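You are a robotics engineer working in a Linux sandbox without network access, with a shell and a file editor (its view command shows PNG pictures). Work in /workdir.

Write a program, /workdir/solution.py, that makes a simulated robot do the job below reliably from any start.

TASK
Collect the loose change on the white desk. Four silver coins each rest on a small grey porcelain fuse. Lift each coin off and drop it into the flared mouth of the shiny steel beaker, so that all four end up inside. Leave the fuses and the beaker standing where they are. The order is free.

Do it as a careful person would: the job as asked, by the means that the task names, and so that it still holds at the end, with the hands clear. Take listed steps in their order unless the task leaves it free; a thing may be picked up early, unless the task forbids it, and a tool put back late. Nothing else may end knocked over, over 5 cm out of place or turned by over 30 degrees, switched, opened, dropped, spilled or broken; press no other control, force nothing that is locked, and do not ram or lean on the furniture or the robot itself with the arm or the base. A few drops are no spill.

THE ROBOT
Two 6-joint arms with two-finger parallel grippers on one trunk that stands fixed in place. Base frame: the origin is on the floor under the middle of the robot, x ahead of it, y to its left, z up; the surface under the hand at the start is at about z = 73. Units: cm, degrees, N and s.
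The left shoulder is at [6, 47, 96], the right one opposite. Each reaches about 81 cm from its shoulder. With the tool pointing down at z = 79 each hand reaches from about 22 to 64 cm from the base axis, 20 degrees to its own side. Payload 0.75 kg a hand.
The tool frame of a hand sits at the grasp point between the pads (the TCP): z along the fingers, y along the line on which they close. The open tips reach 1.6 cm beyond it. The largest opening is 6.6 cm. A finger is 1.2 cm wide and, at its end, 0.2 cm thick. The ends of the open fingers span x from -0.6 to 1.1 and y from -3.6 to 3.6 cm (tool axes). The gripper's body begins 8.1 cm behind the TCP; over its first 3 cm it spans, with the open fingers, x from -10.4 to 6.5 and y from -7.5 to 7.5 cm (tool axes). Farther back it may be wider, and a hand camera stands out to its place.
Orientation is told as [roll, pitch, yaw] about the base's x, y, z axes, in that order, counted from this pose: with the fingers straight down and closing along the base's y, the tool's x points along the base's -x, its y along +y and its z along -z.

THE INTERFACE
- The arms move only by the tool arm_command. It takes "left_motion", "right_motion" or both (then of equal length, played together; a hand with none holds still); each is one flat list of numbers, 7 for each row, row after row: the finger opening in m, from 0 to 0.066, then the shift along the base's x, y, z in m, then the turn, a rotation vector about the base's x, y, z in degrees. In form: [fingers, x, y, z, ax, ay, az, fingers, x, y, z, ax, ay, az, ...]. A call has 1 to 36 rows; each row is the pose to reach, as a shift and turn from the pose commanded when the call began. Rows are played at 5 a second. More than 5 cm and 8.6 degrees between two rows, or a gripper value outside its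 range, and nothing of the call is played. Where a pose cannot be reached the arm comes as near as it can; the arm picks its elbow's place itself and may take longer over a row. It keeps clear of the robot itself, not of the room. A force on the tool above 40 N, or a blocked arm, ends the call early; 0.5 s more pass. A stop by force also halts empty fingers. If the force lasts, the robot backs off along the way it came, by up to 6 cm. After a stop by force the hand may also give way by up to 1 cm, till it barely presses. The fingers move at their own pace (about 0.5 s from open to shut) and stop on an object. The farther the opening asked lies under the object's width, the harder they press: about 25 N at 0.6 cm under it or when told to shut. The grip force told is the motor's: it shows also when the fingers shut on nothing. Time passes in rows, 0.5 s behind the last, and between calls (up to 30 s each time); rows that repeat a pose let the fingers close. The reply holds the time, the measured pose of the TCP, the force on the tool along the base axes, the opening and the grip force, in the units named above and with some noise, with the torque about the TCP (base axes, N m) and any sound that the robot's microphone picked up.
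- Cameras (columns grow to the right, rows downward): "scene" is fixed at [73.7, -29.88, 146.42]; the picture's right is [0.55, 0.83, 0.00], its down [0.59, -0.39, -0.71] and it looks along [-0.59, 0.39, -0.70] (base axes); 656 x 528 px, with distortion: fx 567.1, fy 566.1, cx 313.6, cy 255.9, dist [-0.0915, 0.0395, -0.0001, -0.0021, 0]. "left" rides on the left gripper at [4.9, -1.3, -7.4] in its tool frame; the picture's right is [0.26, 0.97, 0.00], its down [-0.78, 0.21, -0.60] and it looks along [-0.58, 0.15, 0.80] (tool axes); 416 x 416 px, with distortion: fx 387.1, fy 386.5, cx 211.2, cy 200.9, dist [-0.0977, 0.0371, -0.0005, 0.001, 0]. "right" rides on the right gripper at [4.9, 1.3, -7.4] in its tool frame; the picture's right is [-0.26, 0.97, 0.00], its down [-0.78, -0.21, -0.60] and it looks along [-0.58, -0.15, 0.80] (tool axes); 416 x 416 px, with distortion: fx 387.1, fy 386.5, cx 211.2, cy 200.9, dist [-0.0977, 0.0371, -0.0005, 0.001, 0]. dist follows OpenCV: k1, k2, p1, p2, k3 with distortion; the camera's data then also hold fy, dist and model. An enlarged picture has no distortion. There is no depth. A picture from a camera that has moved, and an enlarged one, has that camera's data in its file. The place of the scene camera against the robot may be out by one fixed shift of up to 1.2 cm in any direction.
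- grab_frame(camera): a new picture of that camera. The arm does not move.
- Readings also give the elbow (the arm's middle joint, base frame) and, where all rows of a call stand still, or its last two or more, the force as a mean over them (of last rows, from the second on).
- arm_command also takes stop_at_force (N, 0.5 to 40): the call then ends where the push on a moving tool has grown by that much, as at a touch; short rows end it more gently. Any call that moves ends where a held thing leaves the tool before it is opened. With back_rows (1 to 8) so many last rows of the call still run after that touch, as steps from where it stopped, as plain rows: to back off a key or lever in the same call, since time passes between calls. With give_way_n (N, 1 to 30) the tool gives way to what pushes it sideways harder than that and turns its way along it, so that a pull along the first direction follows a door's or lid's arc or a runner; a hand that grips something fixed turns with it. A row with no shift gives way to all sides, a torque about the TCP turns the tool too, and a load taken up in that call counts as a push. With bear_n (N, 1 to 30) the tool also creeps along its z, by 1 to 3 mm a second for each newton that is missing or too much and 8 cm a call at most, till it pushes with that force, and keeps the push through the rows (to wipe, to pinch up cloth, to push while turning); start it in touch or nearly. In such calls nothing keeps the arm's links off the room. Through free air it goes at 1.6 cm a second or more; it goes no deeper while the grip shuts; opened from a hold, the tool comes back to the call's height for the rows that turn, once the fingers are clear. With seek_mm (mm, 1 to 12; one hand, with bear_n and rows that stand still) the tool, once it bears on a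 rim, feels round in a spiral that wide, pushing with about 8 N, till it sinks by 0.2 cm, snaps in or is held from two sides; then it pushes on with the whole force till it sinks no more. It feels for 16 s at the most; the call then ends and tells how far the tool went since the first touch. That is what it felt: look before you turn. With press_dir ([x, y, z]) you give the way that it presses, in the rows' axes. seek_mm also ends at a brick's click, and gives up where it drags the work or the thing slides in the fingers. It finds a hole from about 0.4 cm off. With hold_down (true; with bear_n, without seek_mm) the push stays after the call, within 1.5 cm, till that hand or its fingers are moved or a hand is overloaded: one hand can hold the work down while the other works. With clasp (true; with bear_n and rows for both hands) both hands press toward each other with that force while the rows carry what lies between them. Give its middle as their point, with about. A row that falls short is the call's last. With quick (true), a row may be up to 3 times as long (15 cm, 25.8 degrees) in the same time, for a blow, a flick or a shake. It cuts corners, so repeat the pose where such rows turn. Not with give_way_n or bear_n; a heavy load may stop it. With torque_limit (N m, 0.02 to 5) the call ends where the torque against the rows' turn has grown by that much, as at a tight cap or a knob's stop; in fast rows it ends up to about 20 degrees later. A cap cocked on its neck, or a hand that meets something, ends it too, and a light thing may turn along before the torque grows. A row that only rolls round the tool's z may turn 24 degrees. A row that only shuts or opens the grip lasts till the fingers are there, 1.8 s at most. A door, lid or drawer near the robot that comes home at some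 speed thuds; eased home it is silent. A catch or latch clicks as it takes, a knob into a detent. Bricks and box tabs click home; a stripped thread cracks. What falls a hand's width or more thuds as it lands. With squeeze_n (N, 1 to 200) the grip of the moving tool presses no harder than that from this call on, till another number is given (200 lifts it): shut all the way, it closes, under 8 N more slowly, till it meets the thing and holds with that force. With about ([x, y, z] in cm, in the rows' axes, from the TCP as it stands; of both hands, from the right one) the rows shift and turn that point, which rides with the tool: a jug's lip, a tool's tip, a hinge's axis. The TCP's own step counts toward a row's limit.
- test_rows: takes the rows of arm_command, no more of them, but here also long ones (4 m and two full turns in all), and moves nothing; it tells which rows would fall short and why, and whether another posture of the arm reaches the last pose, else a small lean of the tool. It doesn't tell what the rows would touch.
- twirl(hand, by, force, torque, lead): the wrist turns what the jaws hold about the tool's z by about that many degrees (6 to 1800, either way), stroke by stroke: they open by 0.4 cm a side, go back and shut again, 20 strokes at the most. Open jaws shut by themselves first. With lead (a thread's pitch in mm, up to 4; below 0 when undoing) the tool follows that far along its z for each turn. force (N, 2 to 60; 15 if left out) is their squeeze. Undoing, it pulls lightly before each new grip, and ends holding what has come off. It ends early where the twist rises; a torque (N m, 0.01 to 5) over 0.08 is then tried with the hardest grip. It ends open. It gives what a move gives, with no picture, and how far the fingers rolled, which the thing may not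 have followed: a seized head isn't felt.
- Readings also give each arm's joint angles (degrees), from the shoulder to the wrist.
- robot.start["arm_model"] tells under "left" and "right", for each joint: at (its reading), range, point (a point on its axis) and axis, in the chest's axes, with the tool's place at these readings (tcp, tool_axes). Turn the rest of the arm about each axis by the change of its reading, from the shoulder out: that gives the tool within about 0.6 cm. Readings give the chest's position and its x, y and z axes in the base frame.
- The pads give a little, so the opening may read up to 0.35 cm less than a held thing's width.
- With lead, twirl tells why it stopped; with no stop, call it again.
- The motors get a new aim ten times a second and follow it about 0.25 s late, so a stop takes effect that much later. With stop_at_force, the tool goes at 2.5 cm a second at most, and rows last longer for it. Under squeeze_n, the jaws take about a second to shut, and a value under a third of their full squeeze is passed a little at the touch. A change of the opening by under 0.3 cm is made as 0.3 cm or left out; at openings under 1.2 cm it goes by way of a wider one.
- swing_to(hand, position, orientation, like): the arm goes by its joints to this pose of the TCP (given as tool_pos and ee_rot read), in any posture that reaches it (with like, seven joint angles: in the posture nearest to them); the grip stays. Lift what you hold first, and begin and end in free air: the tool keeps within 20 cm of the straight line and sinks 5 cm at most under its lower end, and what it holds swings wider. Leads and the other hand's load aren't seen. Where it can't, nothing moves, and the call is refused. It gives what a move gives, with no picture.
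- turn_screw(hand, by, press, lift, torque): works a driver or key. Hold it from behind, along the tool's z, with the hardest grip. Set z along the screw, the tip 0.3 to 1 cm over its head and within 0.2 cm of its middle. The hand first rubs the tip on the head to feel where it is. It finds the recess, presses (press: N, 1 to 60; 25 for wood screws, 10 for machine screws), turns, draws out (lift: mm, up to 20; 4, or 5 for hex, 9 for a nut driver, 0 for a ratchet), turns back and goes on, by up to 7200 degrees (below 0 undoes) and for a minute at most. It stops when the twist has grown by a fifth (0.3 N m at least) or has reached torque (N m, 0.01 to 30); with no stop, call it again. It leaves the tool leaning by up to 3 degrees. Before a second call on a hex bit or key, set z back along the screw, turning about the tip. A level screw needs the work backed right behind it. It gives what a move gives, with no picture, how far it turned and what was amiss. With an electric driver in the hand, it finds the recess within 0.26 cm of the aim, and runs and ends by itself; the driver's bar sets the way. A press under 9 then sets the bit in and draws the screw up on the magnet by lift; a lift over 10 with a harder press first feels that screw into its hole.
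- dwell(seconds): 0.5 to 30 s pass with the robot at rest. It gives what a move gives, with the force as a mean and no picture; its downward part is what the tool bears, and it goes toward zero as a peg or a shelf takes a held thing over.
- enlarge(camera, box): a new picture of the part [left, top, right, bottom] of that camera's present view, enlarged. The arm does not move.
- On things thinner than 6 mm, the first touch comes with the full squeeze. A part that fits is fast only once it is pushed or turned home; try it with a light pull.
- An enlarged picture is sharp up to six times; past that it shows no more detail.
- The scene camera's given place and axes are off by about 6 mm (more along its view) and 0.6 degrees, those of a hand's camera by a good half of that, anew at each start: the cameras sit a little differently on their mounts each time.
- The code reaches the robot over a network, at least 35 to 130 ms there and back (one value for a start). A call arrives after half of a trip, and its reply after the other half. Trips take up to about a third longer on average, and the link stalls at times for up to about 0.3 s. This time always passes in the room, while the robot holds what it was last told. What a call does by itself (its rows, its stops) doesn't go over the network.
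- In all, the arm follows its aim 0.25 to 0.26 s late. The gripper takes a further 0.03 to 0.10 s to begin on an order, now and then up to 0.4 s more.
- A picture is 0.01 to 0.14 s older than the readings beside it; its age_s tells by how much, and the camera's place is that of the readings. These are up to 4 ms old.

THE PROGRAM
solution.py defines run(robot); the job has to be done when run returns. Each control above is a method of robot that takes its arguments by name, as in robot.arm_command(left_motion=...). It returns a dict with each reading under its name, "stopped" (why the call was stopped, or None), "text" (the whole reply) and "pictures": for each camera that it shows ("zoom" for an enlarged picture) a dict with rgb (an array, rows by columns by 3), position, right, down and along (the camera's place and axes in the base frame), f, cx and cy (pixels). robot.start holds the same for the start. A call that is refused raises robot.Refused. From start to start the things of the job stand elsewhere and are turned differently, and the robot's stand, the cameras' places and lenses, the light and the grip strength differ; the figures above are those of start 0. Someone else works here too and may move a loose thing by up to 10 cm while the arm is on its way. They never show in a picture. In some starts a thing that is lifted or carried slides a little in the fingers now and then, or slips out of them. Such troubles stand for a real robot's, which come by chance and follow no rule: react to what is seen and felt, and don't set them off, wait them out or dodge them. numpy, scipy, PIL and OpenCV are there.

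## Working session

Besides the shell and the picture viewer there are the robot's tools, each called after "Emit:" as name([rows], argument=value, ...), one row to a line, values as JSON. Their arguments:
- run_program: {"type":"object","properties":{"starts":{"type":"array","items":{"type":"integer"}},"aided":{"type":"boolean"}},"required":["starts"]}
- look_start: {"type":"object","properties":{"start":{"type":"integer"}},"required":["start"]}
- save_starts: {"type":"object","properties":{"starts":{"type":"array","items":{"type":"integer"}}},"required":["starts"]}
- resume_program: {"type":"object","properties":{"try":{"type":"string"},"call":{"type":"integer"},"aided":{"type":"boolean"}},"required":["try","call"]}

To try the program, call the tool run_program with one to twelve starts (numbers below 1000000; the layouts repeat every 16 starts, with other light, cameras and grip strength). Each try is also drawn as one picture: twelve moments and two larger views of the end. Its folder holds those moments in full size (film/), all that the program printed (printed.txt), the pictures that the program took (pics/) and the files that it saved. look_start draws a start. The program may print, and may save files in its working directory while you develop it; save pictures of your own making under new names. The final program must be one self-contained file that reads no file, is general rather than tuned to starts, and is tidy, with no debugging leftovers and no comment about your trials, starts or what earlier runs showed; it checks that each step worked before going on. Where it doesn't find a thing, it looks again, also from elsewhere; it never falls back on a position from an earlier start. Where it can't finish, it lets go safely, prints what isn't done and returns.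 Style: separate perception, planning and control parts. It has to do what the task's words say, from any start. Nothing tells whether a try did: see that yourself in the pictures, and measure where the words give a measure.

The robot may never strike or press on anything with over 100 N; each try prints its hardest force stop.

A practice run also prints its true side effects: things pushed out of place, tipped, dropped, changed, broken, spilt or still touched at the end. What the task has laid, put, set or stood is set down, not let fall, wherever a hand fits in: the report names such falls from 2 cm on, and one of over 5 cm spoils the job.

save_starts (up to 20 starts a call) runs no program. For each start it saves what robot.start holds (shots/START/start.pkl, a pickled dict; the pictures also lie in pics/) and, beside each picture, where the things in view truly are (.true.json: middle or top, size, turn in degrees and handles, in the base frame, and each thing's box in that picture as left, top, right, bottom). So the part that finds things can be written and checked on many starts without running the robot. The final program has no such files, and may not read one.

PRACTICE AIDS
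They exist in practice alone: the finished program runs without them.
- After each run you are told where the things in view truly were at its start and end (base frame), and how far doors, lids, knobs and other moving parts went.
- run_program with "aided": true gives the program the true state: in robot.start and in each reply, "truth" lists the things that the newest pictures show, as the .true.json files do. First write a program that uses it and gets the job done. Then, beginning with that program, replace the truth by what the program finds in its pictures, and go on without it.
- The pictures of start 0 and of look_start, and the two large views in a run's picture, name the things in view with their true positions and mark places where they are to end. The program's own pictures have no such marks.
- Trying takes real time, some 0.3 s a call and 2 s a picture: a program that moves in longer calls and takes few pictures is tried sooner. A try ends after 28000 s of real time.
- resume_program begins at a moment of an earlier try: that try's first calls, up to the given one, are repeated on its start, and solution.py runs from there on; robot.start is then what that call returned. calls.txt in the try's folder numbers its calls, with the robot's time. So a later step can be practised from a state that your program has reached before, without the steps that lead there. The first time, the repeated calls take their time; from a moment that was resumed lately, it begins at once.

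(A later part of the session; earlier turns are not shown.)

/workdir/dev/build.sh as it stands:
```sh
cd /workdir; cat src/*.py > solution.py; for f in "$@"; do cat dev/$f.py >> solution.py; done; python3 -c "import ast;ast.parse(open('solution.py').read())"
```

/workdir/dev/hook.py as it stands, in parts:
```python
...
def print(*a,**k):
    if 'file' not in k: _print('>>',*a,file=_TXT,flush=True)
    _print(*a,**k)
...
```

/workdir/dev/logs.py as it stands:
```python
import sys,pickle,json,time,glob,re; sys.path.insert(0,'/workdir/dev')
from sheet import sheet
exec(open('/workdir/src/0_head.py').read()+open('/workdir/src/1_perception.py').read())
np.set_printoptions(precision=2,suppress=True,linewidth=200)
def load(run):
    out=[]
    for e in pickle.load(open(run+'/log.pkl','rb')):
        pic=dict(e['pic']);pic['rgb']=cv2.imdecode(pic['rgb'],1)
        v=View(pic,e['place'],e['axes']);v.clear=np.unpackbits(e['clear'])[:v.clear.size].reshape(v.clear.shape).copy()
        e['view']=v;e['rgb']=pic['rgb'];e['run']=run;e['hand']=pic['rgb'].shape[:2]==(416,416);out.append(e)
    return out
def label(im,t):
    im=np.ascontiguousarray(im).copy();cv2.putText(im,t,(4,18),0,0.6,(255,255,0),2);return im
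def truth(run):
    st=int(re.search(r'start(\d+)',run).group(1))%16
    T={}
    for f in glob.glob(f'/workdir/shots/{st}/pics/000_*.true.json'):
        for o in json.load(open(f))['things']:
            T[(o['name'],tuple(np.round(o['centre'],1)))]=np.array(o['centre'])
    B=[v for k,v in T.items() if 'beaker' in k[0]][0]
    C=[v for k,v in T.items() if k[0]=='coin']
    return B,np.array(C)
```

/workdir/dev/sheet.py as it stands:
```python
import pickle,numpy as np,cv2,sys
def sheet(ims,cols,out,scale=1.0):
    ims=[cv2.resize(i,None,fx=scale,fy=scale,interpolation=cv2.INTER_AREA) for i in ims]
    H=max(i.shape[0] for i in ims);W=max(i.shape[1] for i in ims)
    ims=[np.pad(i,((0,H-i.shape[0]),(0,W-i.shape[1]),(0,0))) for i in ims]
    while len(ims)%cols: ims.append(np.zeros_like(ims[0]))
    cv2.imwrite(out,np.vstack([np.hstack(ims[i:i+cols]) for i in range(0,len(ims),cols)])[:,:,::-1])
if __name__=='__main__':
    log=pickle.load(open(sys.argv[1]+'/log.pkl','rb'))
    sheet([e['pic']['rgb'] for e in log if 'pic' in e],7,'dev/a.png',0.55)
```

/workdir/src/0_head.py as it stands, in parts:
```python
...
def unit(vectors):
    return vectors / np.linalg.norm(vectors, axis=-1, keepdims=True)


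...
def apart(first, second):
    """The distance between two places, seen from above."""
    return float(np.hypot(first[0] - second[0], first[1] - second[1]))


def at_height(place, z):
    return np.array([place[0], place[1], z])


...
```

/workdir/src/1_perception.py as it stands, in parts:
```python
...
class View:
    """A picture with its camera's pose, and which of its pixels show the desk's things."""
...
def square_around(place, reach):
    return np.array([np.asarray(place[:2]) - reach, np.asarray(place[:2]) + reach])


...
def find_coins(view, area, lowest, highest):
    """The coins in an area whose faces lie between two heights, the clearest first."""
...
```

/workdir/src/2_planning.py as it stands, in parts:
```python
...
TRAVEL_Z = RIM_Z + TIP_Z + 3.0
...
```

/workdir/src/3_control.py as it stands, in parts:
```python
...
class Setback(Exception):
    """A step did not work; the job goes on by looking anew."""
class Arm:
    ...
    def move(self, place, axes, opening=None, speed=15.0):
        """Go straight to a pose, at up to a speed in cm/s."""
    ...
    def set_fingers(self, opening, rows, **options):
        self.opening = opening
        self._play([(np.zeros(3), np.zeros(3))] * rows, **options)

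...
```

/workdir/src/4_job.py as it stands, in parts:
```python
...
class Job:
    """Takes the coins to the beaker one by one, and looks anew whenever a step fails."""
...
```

Emit:
run_program(starts=[18,22,24,25,26,28,29,30])

```text
start 18: the program ran to its end; ended at 137 s after 110 calls; force stops 0; side effects: none; picture: runs/008_start18/film.png
truly, at the start (base frame, cm): coin middle [44.0, -18.0, 77.4], turned -90.0 degrees; steel beaker middle [34.3, 6.0, 78.5], turned -1.0 degrees; coin middle [38.0, -10.0, 77.4], turned -90.0 degrees; coin middle [38.0, 14.0, 77.4], turned -90.0 degrees; coin middle [44.0, 22.0, 77.4], turned -90.0 degrees; porcelain fuse middle [38.0, 14.0, 75.1], turned -90.0 degrees; porcelain fuse middle [44.0, 22.0, 75.1], turned -90.0 degrees; keyboard fn key middle [53.5, 14.9, 74.3], slid to -0.0 (shut 0.0, open 0.3); keyboard ctrl key middle [53.4, 17.8, 74.3], slid to -0.0 (shut 0.0, open 0.3); keyboard alt key middle [53.6, 12.0, 74.3], slid to -0.0 (shut 0.0, open 0.3); porcelain fuse middle [38.0, -10.0, 75.1], turned -90.0 degrees; keyboard shift key middle [55.5, 16.9, 74.3], slid to -0.0 (shut 0.0, open 0.3); keyboard y key middle [55.6, 13.5, 74.3], slid to -0.0 (shut 0.0, open 0.3); keyboard x key middle [55.7, 11.6, 74.3], slid to -0.0 (shut 0.0, open 0.3); keyboard space key middle [53.8, 4.4, 74.3], slid to -0.0 (shut 0.0, open 0.3); keyboard c key middle [55.7, 9.7, 74.3], slid to -0.0 (shut 0.0, open 0.3)
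truly, at the end (base frame, cm): coin middle [33.8, 5.5, 73.5], turned -72.0 degrees; steel beaker middle [34.3, 6.0, 78.5], turned -1.0 degrees; coin middle [33.9, 6.5, 73.7], turned -76.0 degrees; coin middle [34.2, 6.0, 73.9], turned -61.0 degrees; coin middle [34.7, 6.3, 74.2], turned -110.0 degrees; document folder middle [40.0, -49.8, 74.7], turned -88.0 degrees; document folder middle [40.0, -49.8, 74.0], turned -90.0 degrees; document folder middle [40.0, -49.8, 73.3], turned -91.0 degrees; stapler arm middle [54.1, 46.9, 77.1], turned to -0.0 degrees (shut 0.0, open 9.0); sticky note pad middle [50.0, -50.0, 75.5], turned -65.0 degrees; porcelain fuse middle [44.0, 22.0, 75.1], turned -90.0 degrees; stapler middle [54.0, 47.0, 74.6], turned -30.0 degrees; ballpoint pen middle [56.0, 36.0, 73.5], turned -10.0 degrees; porcelain fuse middle [38.0, 14.0, 75.1], turned -90.0 degrees; porcelain fuse middle [44.0, -18.0, 75.1], turned -90.0 degrees; headset middle [59.9, 59.8, 75.9], turned -82.0 degrees
truly, parts that move: keyboard fn key slides from 0 (shut) to 3 (open) mm: -0 at the start, -0 to -0 on the way, -0 at the end; keyboard ctrl key slides from 0 (shut) to 3 (open) mm: -0 at the start, -0 to -0 on the way, -0 at the end; keyboard alt key slides from 0 (shut) to 3 (open) mm: -0 at the start, -0 to -0 on the way, -0 at the end; keyboard shift key slides from 0 (shut) to 3 (open) mm: -0 at the start, -0 to -0 on the way, -0 at the end; keyboard y key slides from 0 (shut) to 3 (open) mm: -0 at the start, -0 to -0 on the way, -0 at the end; keyboard x key slides from 0 (shut) to 3 (open) mm: -0 at the start, -0 to -0 on the way, -0 at the end; keyboard space key slides from 0 (shut) to 3 (open) mm: -0 at the start, -0 to -0 on the way, -0 at the end; keyboard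 c key slides from 0 (shut) to 3 (open) mm: -0 at the start, -0 to -0 on the way, -0 at the end
Done: the coins are in the beaker.

start 22: the program ran to its end; ended at 144 s after 119 calls; force stops 0; side effects: none; picture: runs/008_start22/film.png
truly, at the start (base frame, cm): coin middle [44.0, -18.0, 77.4], turned -90.0 degrees; steel beaker middle [41.1, -0.9, 78.5], turned 0.0 degrees; coin middle [38.0, -10.0, 77.4], turned -90.0 degrees; coin middle [38.0, 14.0, 77.4], turned -90.0 degrees; coin middle [44.0, 22.0, 77.4], turned -90.0 degrees; porcelain fuse middle [38.0, -10.0, 75.1], turned -90.0 degrees; porcelain fuse middle [44.0, -18.0, 75.1], turned -90.0 degrees; porcelain fuse middle [38.0, 14.0, 75.1], turned -90.0 degrees; keyboard right key middle [54.2, -7.6, 74.3], slid to -0.0 (shut 0.0, open 0.3); keyboard left key middle [54.1, -3.8, 74.3], slid to -0.0 (shut 0.0, open 0.3); computer mouse middle [54.0, -24.0, 74.9], turned -10.0 degrees; keyboard down key middle [56.3, -7.5, 74.3], slid to -0.0 (shut 0.0, open 0.3); keyboard up key middle [56.2, -3.7, 74.3], slid to -0.0 (shut 0.0, open 0.3); keyboard dot key middle [56.1, -0.4, 74.3], slid to -0.0 (shut 0.0, open 0.3); porcelain fuse middle [44.0, 22.0, 75.1], turned -90.0 degrees; keyboard del key middle [58.3, -3.6, 74.3], slid to -0.0 (shut 0.0, open 0.3)
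truly, at the end (base frame, cm): steel beaker middle [41.1, -0.9, 78.5], turned 0.0 degrees; coin middle [41.5, -0.3, 73.7], turned 94.0 degrees; coin middle [40.8, -1.8, 73.9], turned -97.0 degrees; coin middle [41.0, -1.0, 74.2], turned -111.0 degrees; document folder middle [40.0, -49.8, 74.7], turned -88.0 degrees; document folder middle [40.0, -49.8, 74.0], turned -89.0 degrees; document folder middle [40.0, -49.8, 73.3], turned -91.0 degrees; sticky note pad middle [50.0, -50.0, 75.5], turned -65.0 degrees; stapler arm middle [54.1, 46.9, 77.1], turned to -0.0 degrees (shut 0.0, open 9.0); porcelain fuse middle [44.0, 22.0, 75.1], turned -90.0 degrees; stapler middle [54.0, 47.0, 74.6], turned -30.0 degrees; ballpoint pen middle [56.0, 36.0, 73.5], turned -10.0 degrees; porcelain fuse middle [44.0, -18.0, 75.1], turned -90.0 degrees; porcelain fuse middle [38.0, 14.0, 75.1], turned -90.0 degrees; computer mouse middle [54.0, -24.0, 74.9], turned -10.0 degrees; headset middle [59.9, 59.8, 75.9], turned -82.0 degrees
truly, parts that move: keyboard right key slides from 0 (shut) to 3 (open) mm: -0 at the start, -0 to -0 on the way, -0 at the end; keyboard left key slides from 0 (shut) to 3 (open) mm: -0 at the start, -0 to -0 on the way, -0 at the end; keyboard down key slides from 0 (shut) to 3 (open) mm: -0 at the start, -0 to -0 on the way, -0 at the end; keyboard up key slides from 0 (shut) to 3 (open) mm: -0 at the start, -0 to -0 on the way, -0 at the end; keyboard dot key slides from 0 (shut) to 3 (open) mm: -0 at the start, -0 to -0 on the way, -0 at the end; keyboard del key slides from 0 (shut) to 3 (open) mm: -0 at the start, -0 to -0 on the way, -0 at the end; keyboard alt key slides from 0 (shut) to 3 (open) mm: -0 at the start, -0 to -0 on the way,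 -0 at the end; stapler arm turns from 0 (shut) to 9 (open) degrees: -0 at the start, -0 to -0 on the way, -0 at the end
Done: the coins are in the beaker.

start 24: the program ran to its end; ended at 162 s after 126 calls; force stops 0; side effects: none; picture: runs/008_start24/film.png
truly, at the start (base frame, cm): coin middle [49.0, -23.0, 77.4], turned -90.0 degrees; steel beaker middle [47.4, -2.2, 78.5], turned 89.0 degrees; coin middle [43.0, -15.0, 77.4], turned -90.0 degrees; coin middle [43.0, 9.0, 77.4], turned -90.0 degrees; coin middle [49.0, 17.0, 77.4], turned -90.0 degrees; porcelain fuse middle [43.0, -15.0, 75.1], turned -90.0 degrees; porcelain fuse middle [43.0, 9.0, 75.1], turned -90.0 degrees; porcelain fuse middle [49.0, 17.0, 75.1], turned -90.0 degrees; porcelain fuse middle [49.0, -23.0, 75.1], turned -90.0 degrees; keyboard ctrl key middle [58.3, 12.8, 74.3], slid to -0.0 (shut 0.0, open 0.3); keyboard fn key middle [58.4, 9.9, 74.3], slid to -0.0 (shut 0.0, open 0.3); keyboard alt key middle [58.6, 7.0, 74.3], slid to -0.0 (shut 0.0, open 0.3); keyboard right key middle [59.2, -12.6, 74.3], slid to -0.0 (shut 0.0, open 0.3); keyboard left key middle [59.1, -8.8, 74.3], slid to -0.0 (shut 0.0, open 0.3); keyboard shift key middle [60.5, 11.9, 74.3], slid to -0.0 (shut 0.0, open 0.3); keyboard y key middle [60.6, 8.6, 74.3], slid to -0.0 (shut 0.0, open 0.3)
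truly, at the end (base frame, cm): steel beaker middle [47.4, -2.2, 78.5], turned 89.0 degrees; coin middle [47.8, -1.3, 74.1], turned -128.0 degrees; document folder middle [45.0, -54.8, 74.7], turned -88.0 degrees; document folder middle [45.0, -54.8, 74.0], turned -89.0 degrees; document folder middle [45.0, -54.8, 73.3], turned -91.0 degrees; stapler arm middle [59.1, 41.9, 77.1], turned to -0.0 degrees (shut 0.0, open 9.0); sticky note pad middle [55.0, -55.0, 75.5], turned -65.0 degrees; porcelain fuse middle [49.0, -23.0, 75.1], turned -90.0 degrees; stapler middle [59.0, 42.0, 74.6], turned -30.0 degrees; porcelain fuse middle [43.0, -15.0, 75.1], turned -90.0 degrees; porcelain fuse middle [49.0, 17.0, 75.1], turned -90.0 degrees; computer mouse middle [59.0, -29.0, 74.9], turned -10.0 degrees; ballpoint pen middle [61.0, 31.0, 73.5], turned -10.0 degrees
truly, parts that move: keyboard ctrl key slides from 0 (shut) to 3 (open) mm: -0 at the start, -0 to -0 on the way, -0 at the end; keyboard fn key slides from 0 (shut) to 3 (open) mm: -0 at the start, -0 to -0 on the way, -0 at the end; keyboard alt key slides from 0 (shut) to 3 (open) mm: -0 at the start, -0 to -0 on the way, -0 at the end; keyboard right key slides from 0 (shut) to 3 (open) mm: -0 at the start, -0 to -0 on the way, -0 at the end; keyboard left key slides from 0 (shut) to 3 (open) mm: -0 at the start, -0 to -0 on the way, -0 at the end; keyboard shift key slides from 0 (shut) to 3 (open) mm: -0 at the start, -0 to -0 on the way, -0 at the end; keyboard y key slides from 0 (shut) to 3 (open) mm: -0 at the start, -0 to -0 on the way, -0 at the end; stapler arm turns from 0 (shut) to 9 (open) degrees: -0 at the start, -0 to -0 on the way, -0 at the end
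Done: the coins are in the beaker.

start 25: the program ran to its end; ended at 145 s after 112 calls; force stops 0; side effects: none; picture: runs/008_start25/film.png
truly, at the start (base frame, cm): coin middle [49.0, -18.0, 77.4], turned -90.0 degrees; steel beaker middle [39.2, 1.5, 78.5], turned -64.0 degrees; coin middle [43.0, -10.0, 77.4], turned -90.0 degrees; coin middle [43.0, 14.0, 77.4], turned -90.0 degrees; coin middle [49.0, 22.0, 77.4], turned -90.0 degrees; porcelain fuse middle [43.0, -10.0, 75.1], turned -90.0 degrees; porcelain fuse middle [49.0, -18.0, 75.1], turned -90.0 degrees; porcelain fuse middle [43.0, 14.0, 75.1], turned -90.0 degrees; keyboard right key middle [59.2, -7.6, 74.3], slid to -0.0 (shut 0.0, open 0.3); porcelain fuse middle [49.0, 22.0, 75.1], turned -90.0 degrees; keyboard left key middle [59.1, -3.8, 74.3], slid to -0.0 (shut 0.0, open 0.3); computer mouse middle [59.0, -24.0, 74.9], turned -10.0 degrees; keyboard down key middle [61.3, -7.5, 74.3], slid to -0.0 (shut 0.0, open 0.3); keyboard up key middle [61.2, -3.7, 74.3], slid to -0.0 (shut 0.0, open 0.3); keyboard dot key middle [61.1, -0.4, 74.3], slid to -0.0 (shut 0.0, open 0.3); keyboard space key middle [58.8, 4.4, 74.3], slid to -0.0 (shut 0.0, open 0.3)
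truly, at the end (base frame, cm): coin middle [38.4, 1.3, 73.5], turned -68.0 degrees; steel beaker middle [39.2, 1.5, 78.5], turned -64.0 degrees; coin middle [38.8, 0.9, 73.7], turned 23.0 degrees; coin middle [39.0, 1.3, 73.9], turned -94.0 degrees; coin middle [39.5, 1.5, 74.2], turned -110.0 degrees; document folder middle [45.0, -49.8, 74.7], turned -88.0 degrees; document folder middle [45.0, -49.8, 74.0], turned -89.0 degrees; document folder middle [45.0, -49.8, 73.3], turned -91.0 degrees; sticky note pad middle [55.0, -50.0, 75.5], turned -65.0 degrees; porcelain fuse middle [49.0, 22.0, 75.1], turned -90.0 degrees; porcelain fuse middle [43.0, 14.0, 75.1], turned -90.0 degrees; porcelain fuse middle [49.0, -18.0, 75.1], turned -90.0 degrees; computer mouse middle [59.0, -24.0, 74.9], turned -10.0 degrees
truly, parts that move: keyboard right key slides from 0 (shut) to 3 (open) mm: -0 at the start, -0 to -0 on the way, -0 at the end; keyboard left key slides from 0 (shut) to 3 (open) mm: -0 at the start, -0 to -0 on the way, -0 at the end; keyboard down key slides from 0 (shut) to 3 (open) mm: -0 at the start, -0 to -0 on the way, -0 at the end; keyboard up key slides from 0 (shut) to 3 (open) mm: -0 at the start, -0 to -0 on the way, -0 at the end; keyboard dot key slides from 0 (shut) to 3 (open) mm: -0 at the start, -0 to -0 on the way, -0 at the end; keyboard space key slides from 0 (shut) to 3 (open) mm: -0 at the start, -0 to -0 on the way, -0 at the end; keyboard ctrl key slides from 0 (shut) to 3 (open) mm: -0 at the start, -0 to -0 on the way, -0 at the end; keyboard fn key slides from 0 (shut) to 3 (open) mm: -0 at the start, -0 to -0 on the way, -0 at the end
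Done: the coins are in the beaker.

start 26: the program ran to its end; ended at 143 s after 110 calls; force stops 0; side effects: none; picture: runs/008_start26/film.png
truly, at the start (base frame, cm): coin middle [39.0, -18.0, 77.4], turned -90.0 degrees; steel beaker middle [34.4, 4.2, 78.5], turned 47.0 degrees; coin middle [33.0, -10.0, 77.4], turned -90.0 degrees; coin middle [33.0, 14.0, 77.4], turned -90.0 degrees; coin middle [39.0, 22.0, 77.4], turned -90.0 degrees; porcelain fuse middle [33.0, -10.0, 75.1], turned -90.0 degrees; porcelain fuse middle [39.0, -18.0, 75.1], turned -90.0 degrees; keyboard right key middle [49.2, -7.6, 74.3], slid to -0.0 (shut 0.0, open 0.3); keyboard left key middle [49.1, -3.8, 74.3], slid to -0.0 (shut 0.0, open 0.3); porcelain fuse middle [33.0, 14.0, 75.1], turned -90.0 degrees; keyboard down key middle [51.3, -7.5, 74.3], slid to -0.0 (shut 0.0, open 0.3); keyboard up key middle [51.2, -3.7, 74.3], slid to -0.0 (shut 0.0, open 0.3); keyboard dot key middle [51.1, -0.4, 74.3], slid to -0.0 (shut 0.0, open 0.3); keyboard space key middle [48.8, 4.4, 74.3], slid to -0.0 (shut 0.0, open 0.3); keyboard del key middle [53.3, -3.6, 74.3], slid to -0.0 (shut 0.0, open 0.3); keyboard m key middle [51.0, 2.0, 74.3], slid to -0.0 (shut 0.0, open 0.3)
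truly, at the end (base frame, cm): coin middle [33.8, 3.7, 73.5], turned -70.0 degrees; steel beaker middle [34.4, 4.2, 78.5], turned 47.0 degrees; coin middle [35.1, 4.3, 73.7], turned 67.0 degrees; coin middle [33.8, 3.9, 73.9], turned -67.0 degrees; coin middle [34.1, 3.9, 74.2], turned -107.0 degrees; document folder middle [35.0, -49.8, 74.7], turned -88.0 degrees; document folder middle [35.0, -49.8, 74.0], turned -89.0 degrees; document folder middle [35.0, -49.8, 73.3], turned -91.0 degrees; sticky note pad middle [45.0, -50.0, 75.5], turned -65.0 degrees; porcelain fuse middle [39.0, 22.0, 75.1], turned -90.0 degrees; ballpoint pen middle [51.0, 36.0, 73.5], turned -10.0 degrees; porcelain fuse middle [39.0, -18.0, 75.1], turned -90.0 degrees; lid middle [63.0, -33.5, 83.3], turned -90.0 degrees; computer mouse middle [49.0, -24.0, 74.9], turned -10.0 degrees; highlighter middle [55.0, -31.5, 73.9], turned -85.0 degrees; porcelain fuse middle [33.0, 14.0, 75.1], turned -90.0 degrees
truly, parts that move: keyboard right key slides from 0 (shut) to 3 (open) mm: -0 at the start, -0 to -0 on the way, -0 at the end; keyboard left key slides from 0 (shut) to 3 (open) mm: -0 at the start, -0 to -0 on the way, -0 at the end; keyboard down key slides from 0 (shut) to 3 (open) mm: -0 at the start, -0 to -0 on the way, -0 at the end; keyboard up key slides from 0 (shut) to 3 (open) mm: -0 at the start, -0 to -0 on the way, -0 at the end; keyboard dot key slides from 0 (shut) to 3 (open) mm: -0 at the start, -0 to -0 on the way, -0 at the end; keyboard space key slides from 0 (shut) to 3 (open) mm: -0 at the start, -0 to -0 on the way, -0 at the end; keyboard del key slides from 0 (shut) to 3 (open) mm: -0 at the start, -0 to -0 on the way, -0 at the end; keyboard m key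 slides from 0 (shut) to 3 (open) mm: -0 at the start, -0 to -0 on the way, -0 at the end
Done: the coins are in the beaker.

start 28: the program ran to its end; ended at 142 s after 118 calls; force stops 0; side effects: none; picture: runs/008_start28/film.png
truly, at the start (base frame, cm): coin middle [44.0, -13.0, 77.4], turned -90.0 degrees; steel beaker middle [38.3, 6.3, 78.5], turned 71.0 degrees; coin middle [38.0, -5.0, 77.4], turned -90.0 degrees; coin middle [38.0, 19.0, 77.4], turned -90.0 degrees; coin middle [44.0, 27.0, 77.4], turned -90.0 degrees; porcelain fuse middle [44.0, 27.0, 75.1], turned -90.0 degrees; porcelain fuse middle [38.0, 19.0, 75.1], turned -90.0 degrees; keyboard ctrl key middle [53.3, 22.8, 74.3], slid to -0.0 (shut 0.0, open 0.3); keyboard fn key middle [53.4, 19.9, 74.3], slid to -0.0 (shut 0.0, open 0.3); keyboard shift key middle [55.5, 21.9, 74.3], slid to -0.0 (shut 0.0, open 0.3); keyboard alt key middle [53.6, 17.0, 74.3], slid to -0.0 (shut 0.0, open 0.3); keyboard y key middle [55.6, 18.6, 74.3], slid to -0.0 (shut 0.0, open 0.3); keyboard caps key middle [57.6, 22.5, 74.3], slid to -0.0 (shut 0.0, open 0.3); keyboard x key middle [55.7, 16.6, 74.3], slid to -0.0 (shut 0.0, open 0.3); keyboard a key middle [57.7, 19.6, 74.3], slid to -0.0 (shut 0.0, open 0.3); keyboard c key middle [55.7, 14.7, 74.3], slid to -0.0 (shut 0.0, open 0.3)
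truly, at the end (base frame, cm): coin middle [37.8, 6.0, 73.5], turned -76.0 degrees; steel beaker middle [38.3, 6.3, 78.5], turned 71.0 degrees; coin middle [38.2, 6.3, 73.7], turned 19.0 degrees; coin middle [38.5, 6.5, 73.9], turned -98.0 degrees; coin middle [38.6, 6.3, 74.2], turned -115.0 degrees; document folder middle [40.0, -44.8, 74.7], turned -88.0 degrees; document folder middle [40.0, -44.8, 74.0], turned -89.0 degrees; document folder middle [40.0, -44.8, 73.3], turned -91.0 degrees; sticky note pad middle [50.0, -45.0, 75.5], turned -65.0 degrees; porcelain fuse middle [44.0, 27.0, 75.1], turned -90.0 degrees; porcelain fuse middle [38.0, 19.0, 75.1], turned -90.0 degrees; keyboard ctrl key middle [53.3, 22.8, 74.3], slid to -0.0 (shut 0.0, open 0.3); keyboard fn key middle [53.4, 19.9, 74.3], slid to -0.0 (shut 0.0, open 0.3); keyboard shift key middle [55.5, 21.9, 74.3], slid to -0.0 (shut 0.0, open 0.3); porcelain fuse middle [44.0, -13.0, 75.1], turned -90.0 degrees; computer mouse middle [54.0, -19.0, 74.9], turned -10.0 degrees
truly, parts that move: keyboard ctrl key slides from 0 (shut) to 3 (open) mm: -0 at the start, -0 to -0 on the way, -0 at the end; keyboard fn key slides from 0 (shut) to 3 (open) mm: -0 at the start, -0 to -0 on the way, -0 at the end; keyboard shift key slides from 0 (shut) to 3 (open) mm: -0 at the start, -0 to -0 on the way, -0 at the end; keyboard alt key slides from 0 (shut) to 3 (open) mm: -0 at the start, -0 to -0 on the way, -0 at the end; keyboard y key slides from 0 (shut) to 3 (open) mm: -0 at the start, -0 to -0 on the way, -0 at the end; keyboard caps key slides from 0 (shut) to 3 (open) mm: -0 at the start, -0 to -0 on the way, -0 at the end; keyboard x key slides from 0 (shut) to 3 (open) mm: -0 at the start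, -0 to -0 on the way, -0 at the end; keyboard a key slides from 0 (shut) to 3 (open) mm: -0 at the start, -0 to -0 on the way, -0 at the end
Done: the coins are in the beaker.

start 29: the program ran to its end; ended at 147 s after 114 calls; force stops 0; side effects: none; picture: runs/008_start29/film.png
truly, at the start (base frame, cm): coin middle [44.0, -18.0, 77.4], turned -90.0 degrees; steel beaker middle [32.0, 4.9, 78.5], turned -37.0 degrees; coin middle [38.0, -10.0, 77.4], turned -90.0 degrees; coin middle [38.0, 14.0, 77.4], turned -90.0 degrees; coin middle [44.0, 22.0, 77.4], turned -90.0 degrees; porcelain fuse middle [38.0, 14.0, 75.1], turned -90.0 degrees; porcelain fuse middle [44.0, 22.0, 75.1], turned -90.0 degrees; porcelain fuse middle [38.0, -10.0, 75.1], turned -90.0 degrees; porcelain fuse middle [44.0, -18.0, 75.1], turned -90.0 degrees; keyboard fn key middle [53.4, 14.9, 74.3], slid to -0.0 (shut 0.0, open 0.3); keyboard ctrl key middle [53.3, 17.8, 74.3], slid to -0.0 (shut 0.0, open 0.3); keyboard alt key middle [53.6, 12.0, 74.3], slid to -0.0 (shut 0.0, open 0.3); keyboard shift key middle [55.5, 16.9, 74.3], slid to -0.0 (shut 0.0, open 0.3); keyboard y key middle [55.6, 13.6, 74.3], slid to -0.0 (shut 0.0, open 0.3); keyboard x key middle [55.7, 11.6, 74.3], slid to -0.0 (shut 0.0, open 0.3); keyboard c key middle [55.7, 9.7, 74.3], slid to -0.0 (shut 0.0, open 0.3)
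truly, at the end (base frame, cm): coin middle [31.7, 4.2, 73.5], turned 16.0 degrees; steel beaker middle [32.0, 4.9, 78.5], turned -37.0 degrees; coin middle [31.6, 5.1, 73.7], turned -74.0 degrees; coin middle [31.3, 5.1, 73.9], turned -58.0 degrees; coin middle [33.0, 4.8, 74.1], turned -108.0 degrees; document folder middle [40.0, -49.8, 74.7], turned -88.0 degrees; document folder middle [40.0, -49.8, 74.0], turned -89.0 degrees; document folder middle [40.0, -49.8, 73.3], turned -91.0 degrees; sticky note pad middle [50.0, -50.0, 75.5], turned -65.0 degrees; stapler arm middle [54.1, 46.9, 77.1], turned to -0.0 degrees (shut 0.0, open 9.0); porcelain fuse middle [44.0, 22.0, 75.1], turned -90.0 degrees; stapler middle [54.0, 47.0, 74.6], turned -30.0 degrees; ballpoint pen middle [56.0, 36.0, 73.5], turned -10.0 degrees; porcelain fuse middle [44.0, -18.0, 75.1], turned -90.0 degrees; porcelain fuse middle [38.0, 14.0, 75.1], turned -90.0 degrees; computer mouse middle [54.0, -24.0, 74.9], turned -10.0 degrees
truly, parts that move: keyboard fn key slides from 0 (shut) to 3 (open) mm: -0 at the start, -0 to -0 on the way, -0 at the end; keyboard ctrl key slides from 0 (shut) to 3 (open) mm: -0 at the start, -0 to -0 on the way, -0 at the end; keyboard alt key slides from 0 (shut) to 3 (open) mm: -0 at the start, -0 to -0 on the way, -0 at the end; keyboard shift key slides from 0 (shut) to 3 (open) mm: -0 at the start, -0 to -0 on the way, -0 at the end; keyboard y key slides from 0 (shut) to 3 (open) mm: -0 at the start, -0 to -0 on the way, -0 at the end; keyboard x key slides from 0 (shut) to 3 (open) mm: -0 at the start, -0 to -0 on the way, -0 at the end; keyboard c key slides from 0 (shut) to 3 (open) mm: -0 at the start, -0 to -0 on the way, -0 at the end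; stapler arm turns from 0 (shut) to 9 (open) degrees: -0 at the start, -0 to -0 on the way, -0 at the end
Done: the coins are in the beaker.

start 30: the program ran to its end; ended at 182 s after 160 calls; force stops 0; side effects: none; picture: runs/008_start30/film.png
truly, at the start (base frame, cm): coin middle [49.0, -13.0, 77.4], turned -90.0 degrees; steel beaker middle [46.5, 2.3, 78.5], turned -96.0 degrees; coin middle [43.0, -5.0, 77.4], turned -90.0 degrees; coin middle [43.0, 19.0, 77.4], turned -90.0 degrees; coin middle [49.0, 27.0, 77.4], turned -90.0 degrees; porcelain fuse middle [43.0, -5.0, 75.1], turned -90.0 degrees; porcelain fuse middle [49.0, -13.0, 75.1], turned -90.0 degrees; porcelain fuse middle [43.0, 19.0, 75.1], turned -90.0 degrees; porcelain fuse middle [49.0, 27.0, 75.1], turned -90.0 degrees; computer mouse middle [59.0, -19.0, 74.9], turned -10.0 degrees; keyboard ctrl key middle [58.3, 22.8, 74.3], slid to -0.0 (shut 0.0, open 0.3); keyboard fn key middle [58.4, 19.9, 74.3], slid to -0.0 (shut 0.0, open 0.3); keyboard alt key middle [58.6, 17.0, 74.3], slid to -0.0 (shut 0.0, open 0.3); keyboard right key middle [59.2, -2.6, 74.3], slid to -0.0 (shut 0.0, open 0.3); keyboard shift key middle [60.5, 21.9, 74.3], slid to -0.0 (shut 0.0, open 0.3); keyboard y key middle [60.6, 18.6, 74.3], slid to -0.0 (shut 0.0, open 0.3)
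truly, at the end (base frame, cm): steel beaker middle [46.5, 2.3, 78.5], turned -96.0 degrees; document folder middle [45.0, -44.8, 74.7], turned -88.0 degrees; document folder middle [45.0, -44.8, 74.0], turned -89.0 degrees; document folder middle [45.0, -44.8, 73.3], turned -91.0 degrees; porcelain fuse middle [49.0, 27.0, 75.1], turned -90.0 degrees; sticky note pad middle [55.0, -45.0, 75.5], turned -65.0 degrees; porcelain fuse middle [43.0, 19.0, 75.1], turned -90.0 degrees; keyboard ctrl key middle [58.3, 22.8, 74.3], slid to -0.0 (shut 0.0, open 0.3)
truly, parts that move: keyboard ctrl key slides from 0 (shut) to 3 (open) mm: -0 at the start, -0 to -0 on the way, -0 at the end; keyboard fn key slides from 0 (shut) to 3 (open) mm: -0 at the start, -0 to -0 on the way, -0 at the end; keyboard alt key slides from 0 (shut) to 3 (open) mm: -0 at the start, -0 to -0 on the way, -0 at the end; keyboard right key slides from 0 (shut) to 3 (open) mm: -0 at the start, -0 to -0 on the way, -0 at the end; keyboard shift key slides from 0 (shut) to 3 (open) mm: -0 at the start, -0 to -0 on the way, -0 at the end; keyboard y key slides from 0 (shut) to 3 (open) mm: -0 at the start, -0 to -0 on the way, -0 at the end; stapler arm turns from 0 (shut) to 9 (open) degrees: -0 at the start, -0 to -0 on the way, -0 at the end; keyboard space key slides from 0 (shut) to 3 (open) mm: -0 at the start, -0 to -0 on the way, -0 at the end
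Trying anew: no coin shows near [44. 20. 77.].
Trying anew: no coin shows near [44. 20. 77.].
Done: the coins are in the beaker.
```

```bash
cd /workdir; grep -v 'find_coins $' runs/008_start30/trace.txt | cut -c1-170 | grep -B9 -A2 '>> Try' ; echo; for r in runs/008_start*; do echo $r $(grep -c thud $r/trace.txt) $(grep 'o=0.0' $r/trace.txt | sed 's/.*gap \([0-9.]*\).*/\1/' | sort -n | sed -n '1p;$p') $(grep find_mouth $r/trace.txt | sed 's/.*q0//; s/.*None/-/' | tr '\n' ' '); done
cd dev; cat > t3.py <<'EOF'
from logs import *
L=load('/workdir/runs/008_start30')
ims=[label(e['rgb'],f"{e['n']}") for e in L if e['fn']=='find_coins' and e['hand'] and not e['out']]
ims+=[label(e['rgb'],f"{e['n']} {e['out'] and round(e['out'][1],2)}") for e in L if e['fn']=='find_mouth' and e['hand']][1:]
sheet(ims[:10],5,'/workdir/dev/a.png',0.75)
EOF
python3 t3.py
```

```text
80 grab_frame {'camera': 'left'}
    find_mouth [46.84  2.21 84.  ] q0.91
81 t=106.4 l 3 o=4.2 [46.46, 2.14, 86.68] [-1.9, -14.2, -48.0] gap 4.19 grip 0.1 F [-7.5, 6.5, -1.7]  heard: thud
82 t=107.7 l 4 o=4.2 [46.58, 2.05, 88.29] [-1.8, -14.2, -48.0] gap 4.19 grip 0.0 F [-2.0, 1.6, -8.9] 
83 t=111.7 l 17 o=6.6 [31.09, 43.52, 103.32] [-1.5, -1.8, -8.3] gap 6.6 grip 0.1 F [11.5, -2.8, 3.8] 
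84 grab_frame {'camera': 'scene'}
    find_coins [43.6  19.88 76.94][-14.1  28.3] q0.74
94 t=120.5 l 12 o=6.6 [37.04, 19.81, 87.74] [-1.3, 1.0, -20.6] gap 6.6 grip 0.2 F [-10.7, 10.0, 0.0] 
95 grab_frame {'camera': 'left'}
>> Trying anew: no coin shows near [44. 20. 77.].
96 t=123.4 l 11 o=6.6 [30.7, 43.43, 102.29] [-1.5, -0.1, -8.8] gap 6.6 grip 0.0 F [1.3, -0.6, -10.0] 
97 grab_frame {'camera': 'scene'}
--
134 grab_frame {'camera': 'right'}
    find_mouth [46.75  3.01 84.  ] q0.79
135 t=159.7 r 3 o=4.2 [46.77, 2.92, 86.52] [0.4, -27.2, 50.4] gap 4.22 grip 0.2 F [-10.6, -12.7, -2.6] 
136 t=161.1 r 4 o=4.2 [46.81, 3.01, 87.96] [0.5, -26.8, 50.5] gap 4.22 grip 0.1 F [1.8, 1.9, -7.8] 
137 t=165.4 r 19 o=6.6 [31.08, -43.73, 103.33] [-0.5, -2.9, 7.8] gap 6.6 grip 0.1 F [10.8, 2.8, 0.9] 
138 grab_frame {'camera': 'scene'}
    find_coins [43.67 19.97 77.18][-14.4  28.7] q0.78
148 t=173.6 l 11 o=6.6 [38.43, 22.58, 88.14] [-2.2, 0.2, -50.7] gap 6.6 grip 0.1 F [-10.6, 9.1, 0.8] 
149 grab_frame {'camera': 'left'}
>> Trying anew: no coin shows near [44. 20. 77.].
150 t=176.6 l 11 o=6.6 [30.91, 43.54, 102.37] [-1.5, -0.7, -8.2] gap 6.6 grip 0.1 F [3.9, -1.9, -5.1] 
151 grab_frame {'camera': 'scene'}

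runs/008_start18 4 2.91 2.98 .85 .87 .85 .85 .87 .54 .86 .85 .82 .89 .97 .81 .81 .96
runs/008_start22 4 2.88 3.04 .71 .78 - .79 .91 .74 .80 .93 .75 .83 .91 .71 .78 .89
runs/008_start24 3 2.88 3.02 .79 .79 .82 .86 .90 .82 .90 .87 .83 - .83 .60 .93 .87 - .87 .63 .85
runs/008_start25 4 2.86 3.03 .86 .91 .83 .94 .95 .86 .94 .91 .87 .84 .85 .82 .89 .85
runs/008_start26 4 2.96 3.03 .66 .73 .66 .70 .80 .69 .74 .85 - .71 .84 .66 .77 .76
runs/008_start28 3 2.82 3.01 .84 .87 .81 .92 .86 .84 .93 .85 .86 .92 .85 .77 .90 .83
runs/008_start29 4 2.83 3.02 .89 .93 .86 .72 .92 .88 .78 .93 .71 .92 .96 .81 .90 .94
runs/008_start30 3 2.94 3.0 .86 .86 .84 .52 .81 .85 .83 .91 .87 .86 .91 .85 .54 .79
```

View /workdir/dev/a.png

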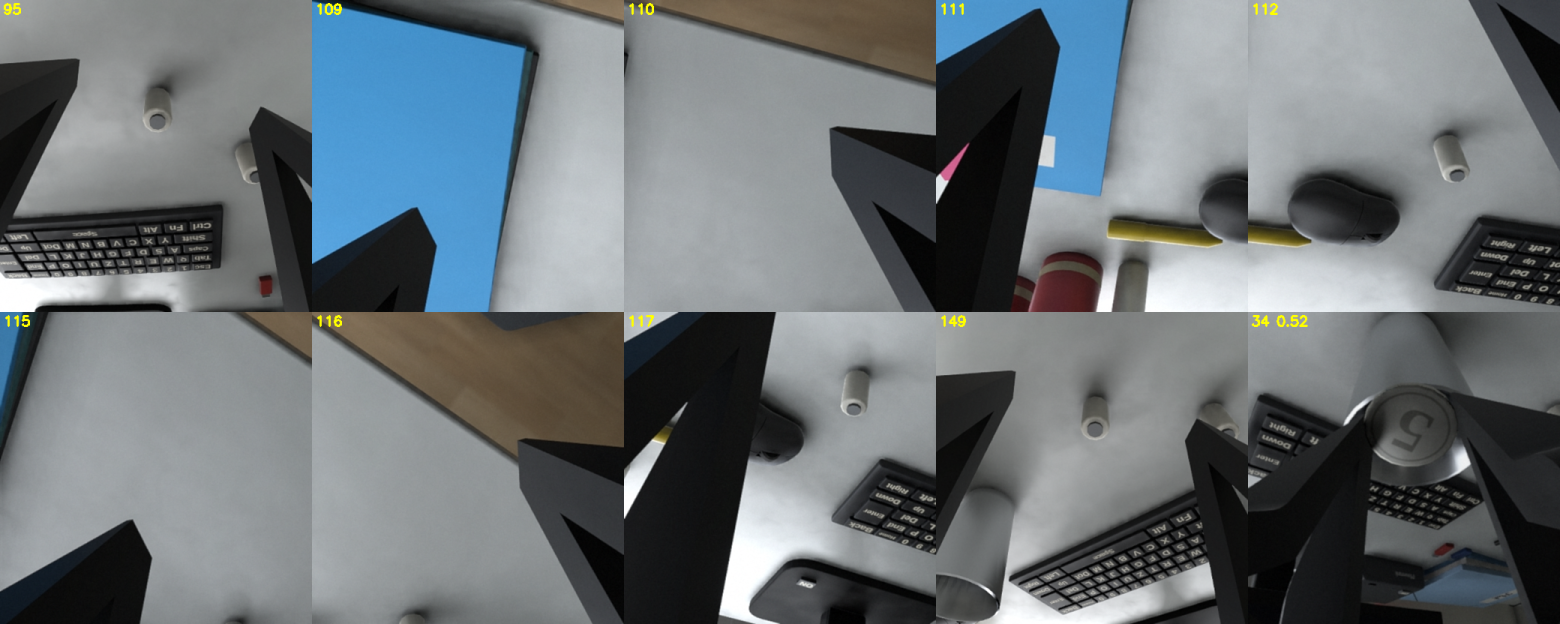

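```bash
cd /workdir/dev; cat > slide.py <<'EOF'
from logs import *
for r in sorted(glob.glob(sys.argv[1])):
    out=[]
    for e in load(r):
        if e['fn']!='find_mouth' or not e['hand']:continue
        v=e['view']
        if v.clear[145,210]:continue
        # tool-like frame: camera tilted 36 deg, z up
        ax=np.array([[1,0,0],[0,-.8,.6],[0,-.6,-.8]],float)
        ax=np.array([[1,0,0],[0,.8,.6],[0,.6,-.8]],float);ax[0,0]=np.linalg.det(ax)*1
        w=View(v.picture,np.array([0,0,8.]),ax)
        cs=find_coins(w,square_around([0,4.6],4),-1.5,1.5)
        out.append(f"{e['n']}:"+(f"{cs[0].place.round(1)}{np.degrees(cs[0].normal[:2]).round().astype(int)}" if cs else 'none'))
    print(r[-10:],*out)
EOF
python3 slide.py '/workdir/runs/008_start*' | tr -s ' '
```

```text
08_start18 33:[-0.3 4.9 0.7][0 0] 36:[-0.3 4.9 0.8][0 0] 53:[-0.4 4.9 0.7][1 0] 56:[-0.4 4.9 0.7][ 1 -1] 72:[-0.2 4.4 0.7][ 0 -1] 75:[-0.2 4.4 0.7][ 0 -1] 92:[-0.2 4.3 0.5][0 0] 95:[-0.2 4.3 0.5][-1 0]
08_start22 36:[-0.1 4.8 -0.2][0 0] 39:[-0.1 4.8 -0.2][0 0] 56:[-0.1 4.8 0.2][-1 0] 59:[-0.1 4.8 0.2][-1 0] 77:[-0.5 4.8 -0.1][-1 -1] 80:[-0.5 4.9 -0.1][-1 -1] 101:[-0.5 4.9 -0.1][-1 0] 104:[-0.5 4.9 -0.1][-1 0]
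08_start24 36:[-0. 4.8 0.2][ 0 -1] 39:[-0. 4.8 0.2][ 0 -1] 58:[0. 4.6 0.1][1 0] 61:[ 0.1 4.5 -0.3][0 0] 81:[0.1 5.1 0.1][ 1 -1] 85:[0.1 5.1 0.1][ 1 -1] 88:[0.1 5.1 0.2][ 1 -1] 103:[0.1 5.2 0.4][0 0] 107:[0.1 5.2 0.4][0 0] 110:[0.1 5.2 0.4][0 0]
08_start25 32:[-0.3 4.4 0.4][ 0 -1] 35:[-0.3 4.4 0.4][ 0 -1] 52:[-0.3 4.3 0.2][ 1 -1] 55:[-0.3 4.3 0.2][1 0] 73:[ 0.1 5.3 -0.4][0 0] 76:[ 0.1 5.3 -0.4][0 0] 93:[ 0.1 5.2 -0.6][0 1] 96:[ 0.1 5.2 -0.6][0 1]
08_start26 32:[ 0.2 4.5 -0.2][ 0 -1] 35:[ 0.2 4.5 -0.2][ 0 -1] 52:[ 0.1 4.6 -0.1][0 0] 55:[ 0.1 4.6 -0.1][0 0] 71:[-0.5 4.8 -0.2][0 1] 74:[-0.5 4.8 -0.2][0 1] 91:[-0.5 4.9 0. ][0 0] 94:[-0.5 4.9 0. ][0 0]
08_start28 31:[0. 5.1 0.6][0 0] 34:[0. 5.1 0.6][0 0] 53:[0.1 4.9 0.8][0 0] 56:[0.1 4.9 0.8][0 0] 78:[0.3 5.5 0.2][ 0 -1] 81:[0.3 5.4 0.2][ 0 -1] 100:[0.3 5.5 0.1][ 1 -1] 103:[0.3 5.5 0.1][ 0 -1]
08_start29 32:[ 0.2 5.2 -0. ][0 0] 35:[ 0.2 5.2 -0. ][0 0] 54:[0.2 5.1 0.1][0 0] 57:[0.2 5.1 0.1][0 0] 75:[ 0.2 5.1 -0.2][ 0 -1] 78:[ 0.1 5.1 -0.2][ 0 -1] 95:[ 0.2 5.2 -0.1][ 0 -1] 98:[ 0.2 5.2 -0.1][0 0]
08_start30 34:[-0.1 4.9 -0.3][2 0] 37:[-0.1 4.9 -0.3][2 0] 53:[-0.4 4.8 -0.2][0 0] 56:[-0.4 4.8 -0.2][0 0] 77:[-0.4 4.8 -0.3][0 0] 80:[-0.4 4.8 -0.3][0 0] 131:[-0.2 5. 0.1][0 4] 134:[-0.2 5. 0.2][0 4]
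```

```bash
cd /workdir; cat > dev/fault.py <<'EOF'


# ---- development fault injection
_deliver=Job.deliver
_F=dict(n=0)
def _d(s,arm):
    _F['n']+=1
    rng=np.random.default_rng(int(abs(s.robot.start['left_tool_pos'][0])*1000)+_F['n'])
    if _F['n'] in (1,4):
        u=rng.uniform(0.15,0.6)
        goal=at_height(arm.place+(s.mouth-arm.place)*u,TRAVEL_Z)
        if apart(goal,s.mouth)<6.0: goal=at_height(s.mouth+unit(at_height(goal-s.mouth,0))*6.0,TRAVEL_Z)
        arm.move(goal,arm.axes)
        arm.set_fingers(3.6,3);arm.set_fingers(0.0,5)
        raise Setback(f'FAULT dropped at {goal.round(1)}')
    if _F['n']==3:
        a=rng.uniform(0,6.28);s.mouth=s.mouth+rng.uniform(3,10)*np.array([np.cos(a),np.sin(a),0]);print('FAULT mouth',s.mouth)
    return _deliver(s,arm)
Job.deliver=_d
EOF
sh dev/build.sh hook fault
```

```text
(no output)
```

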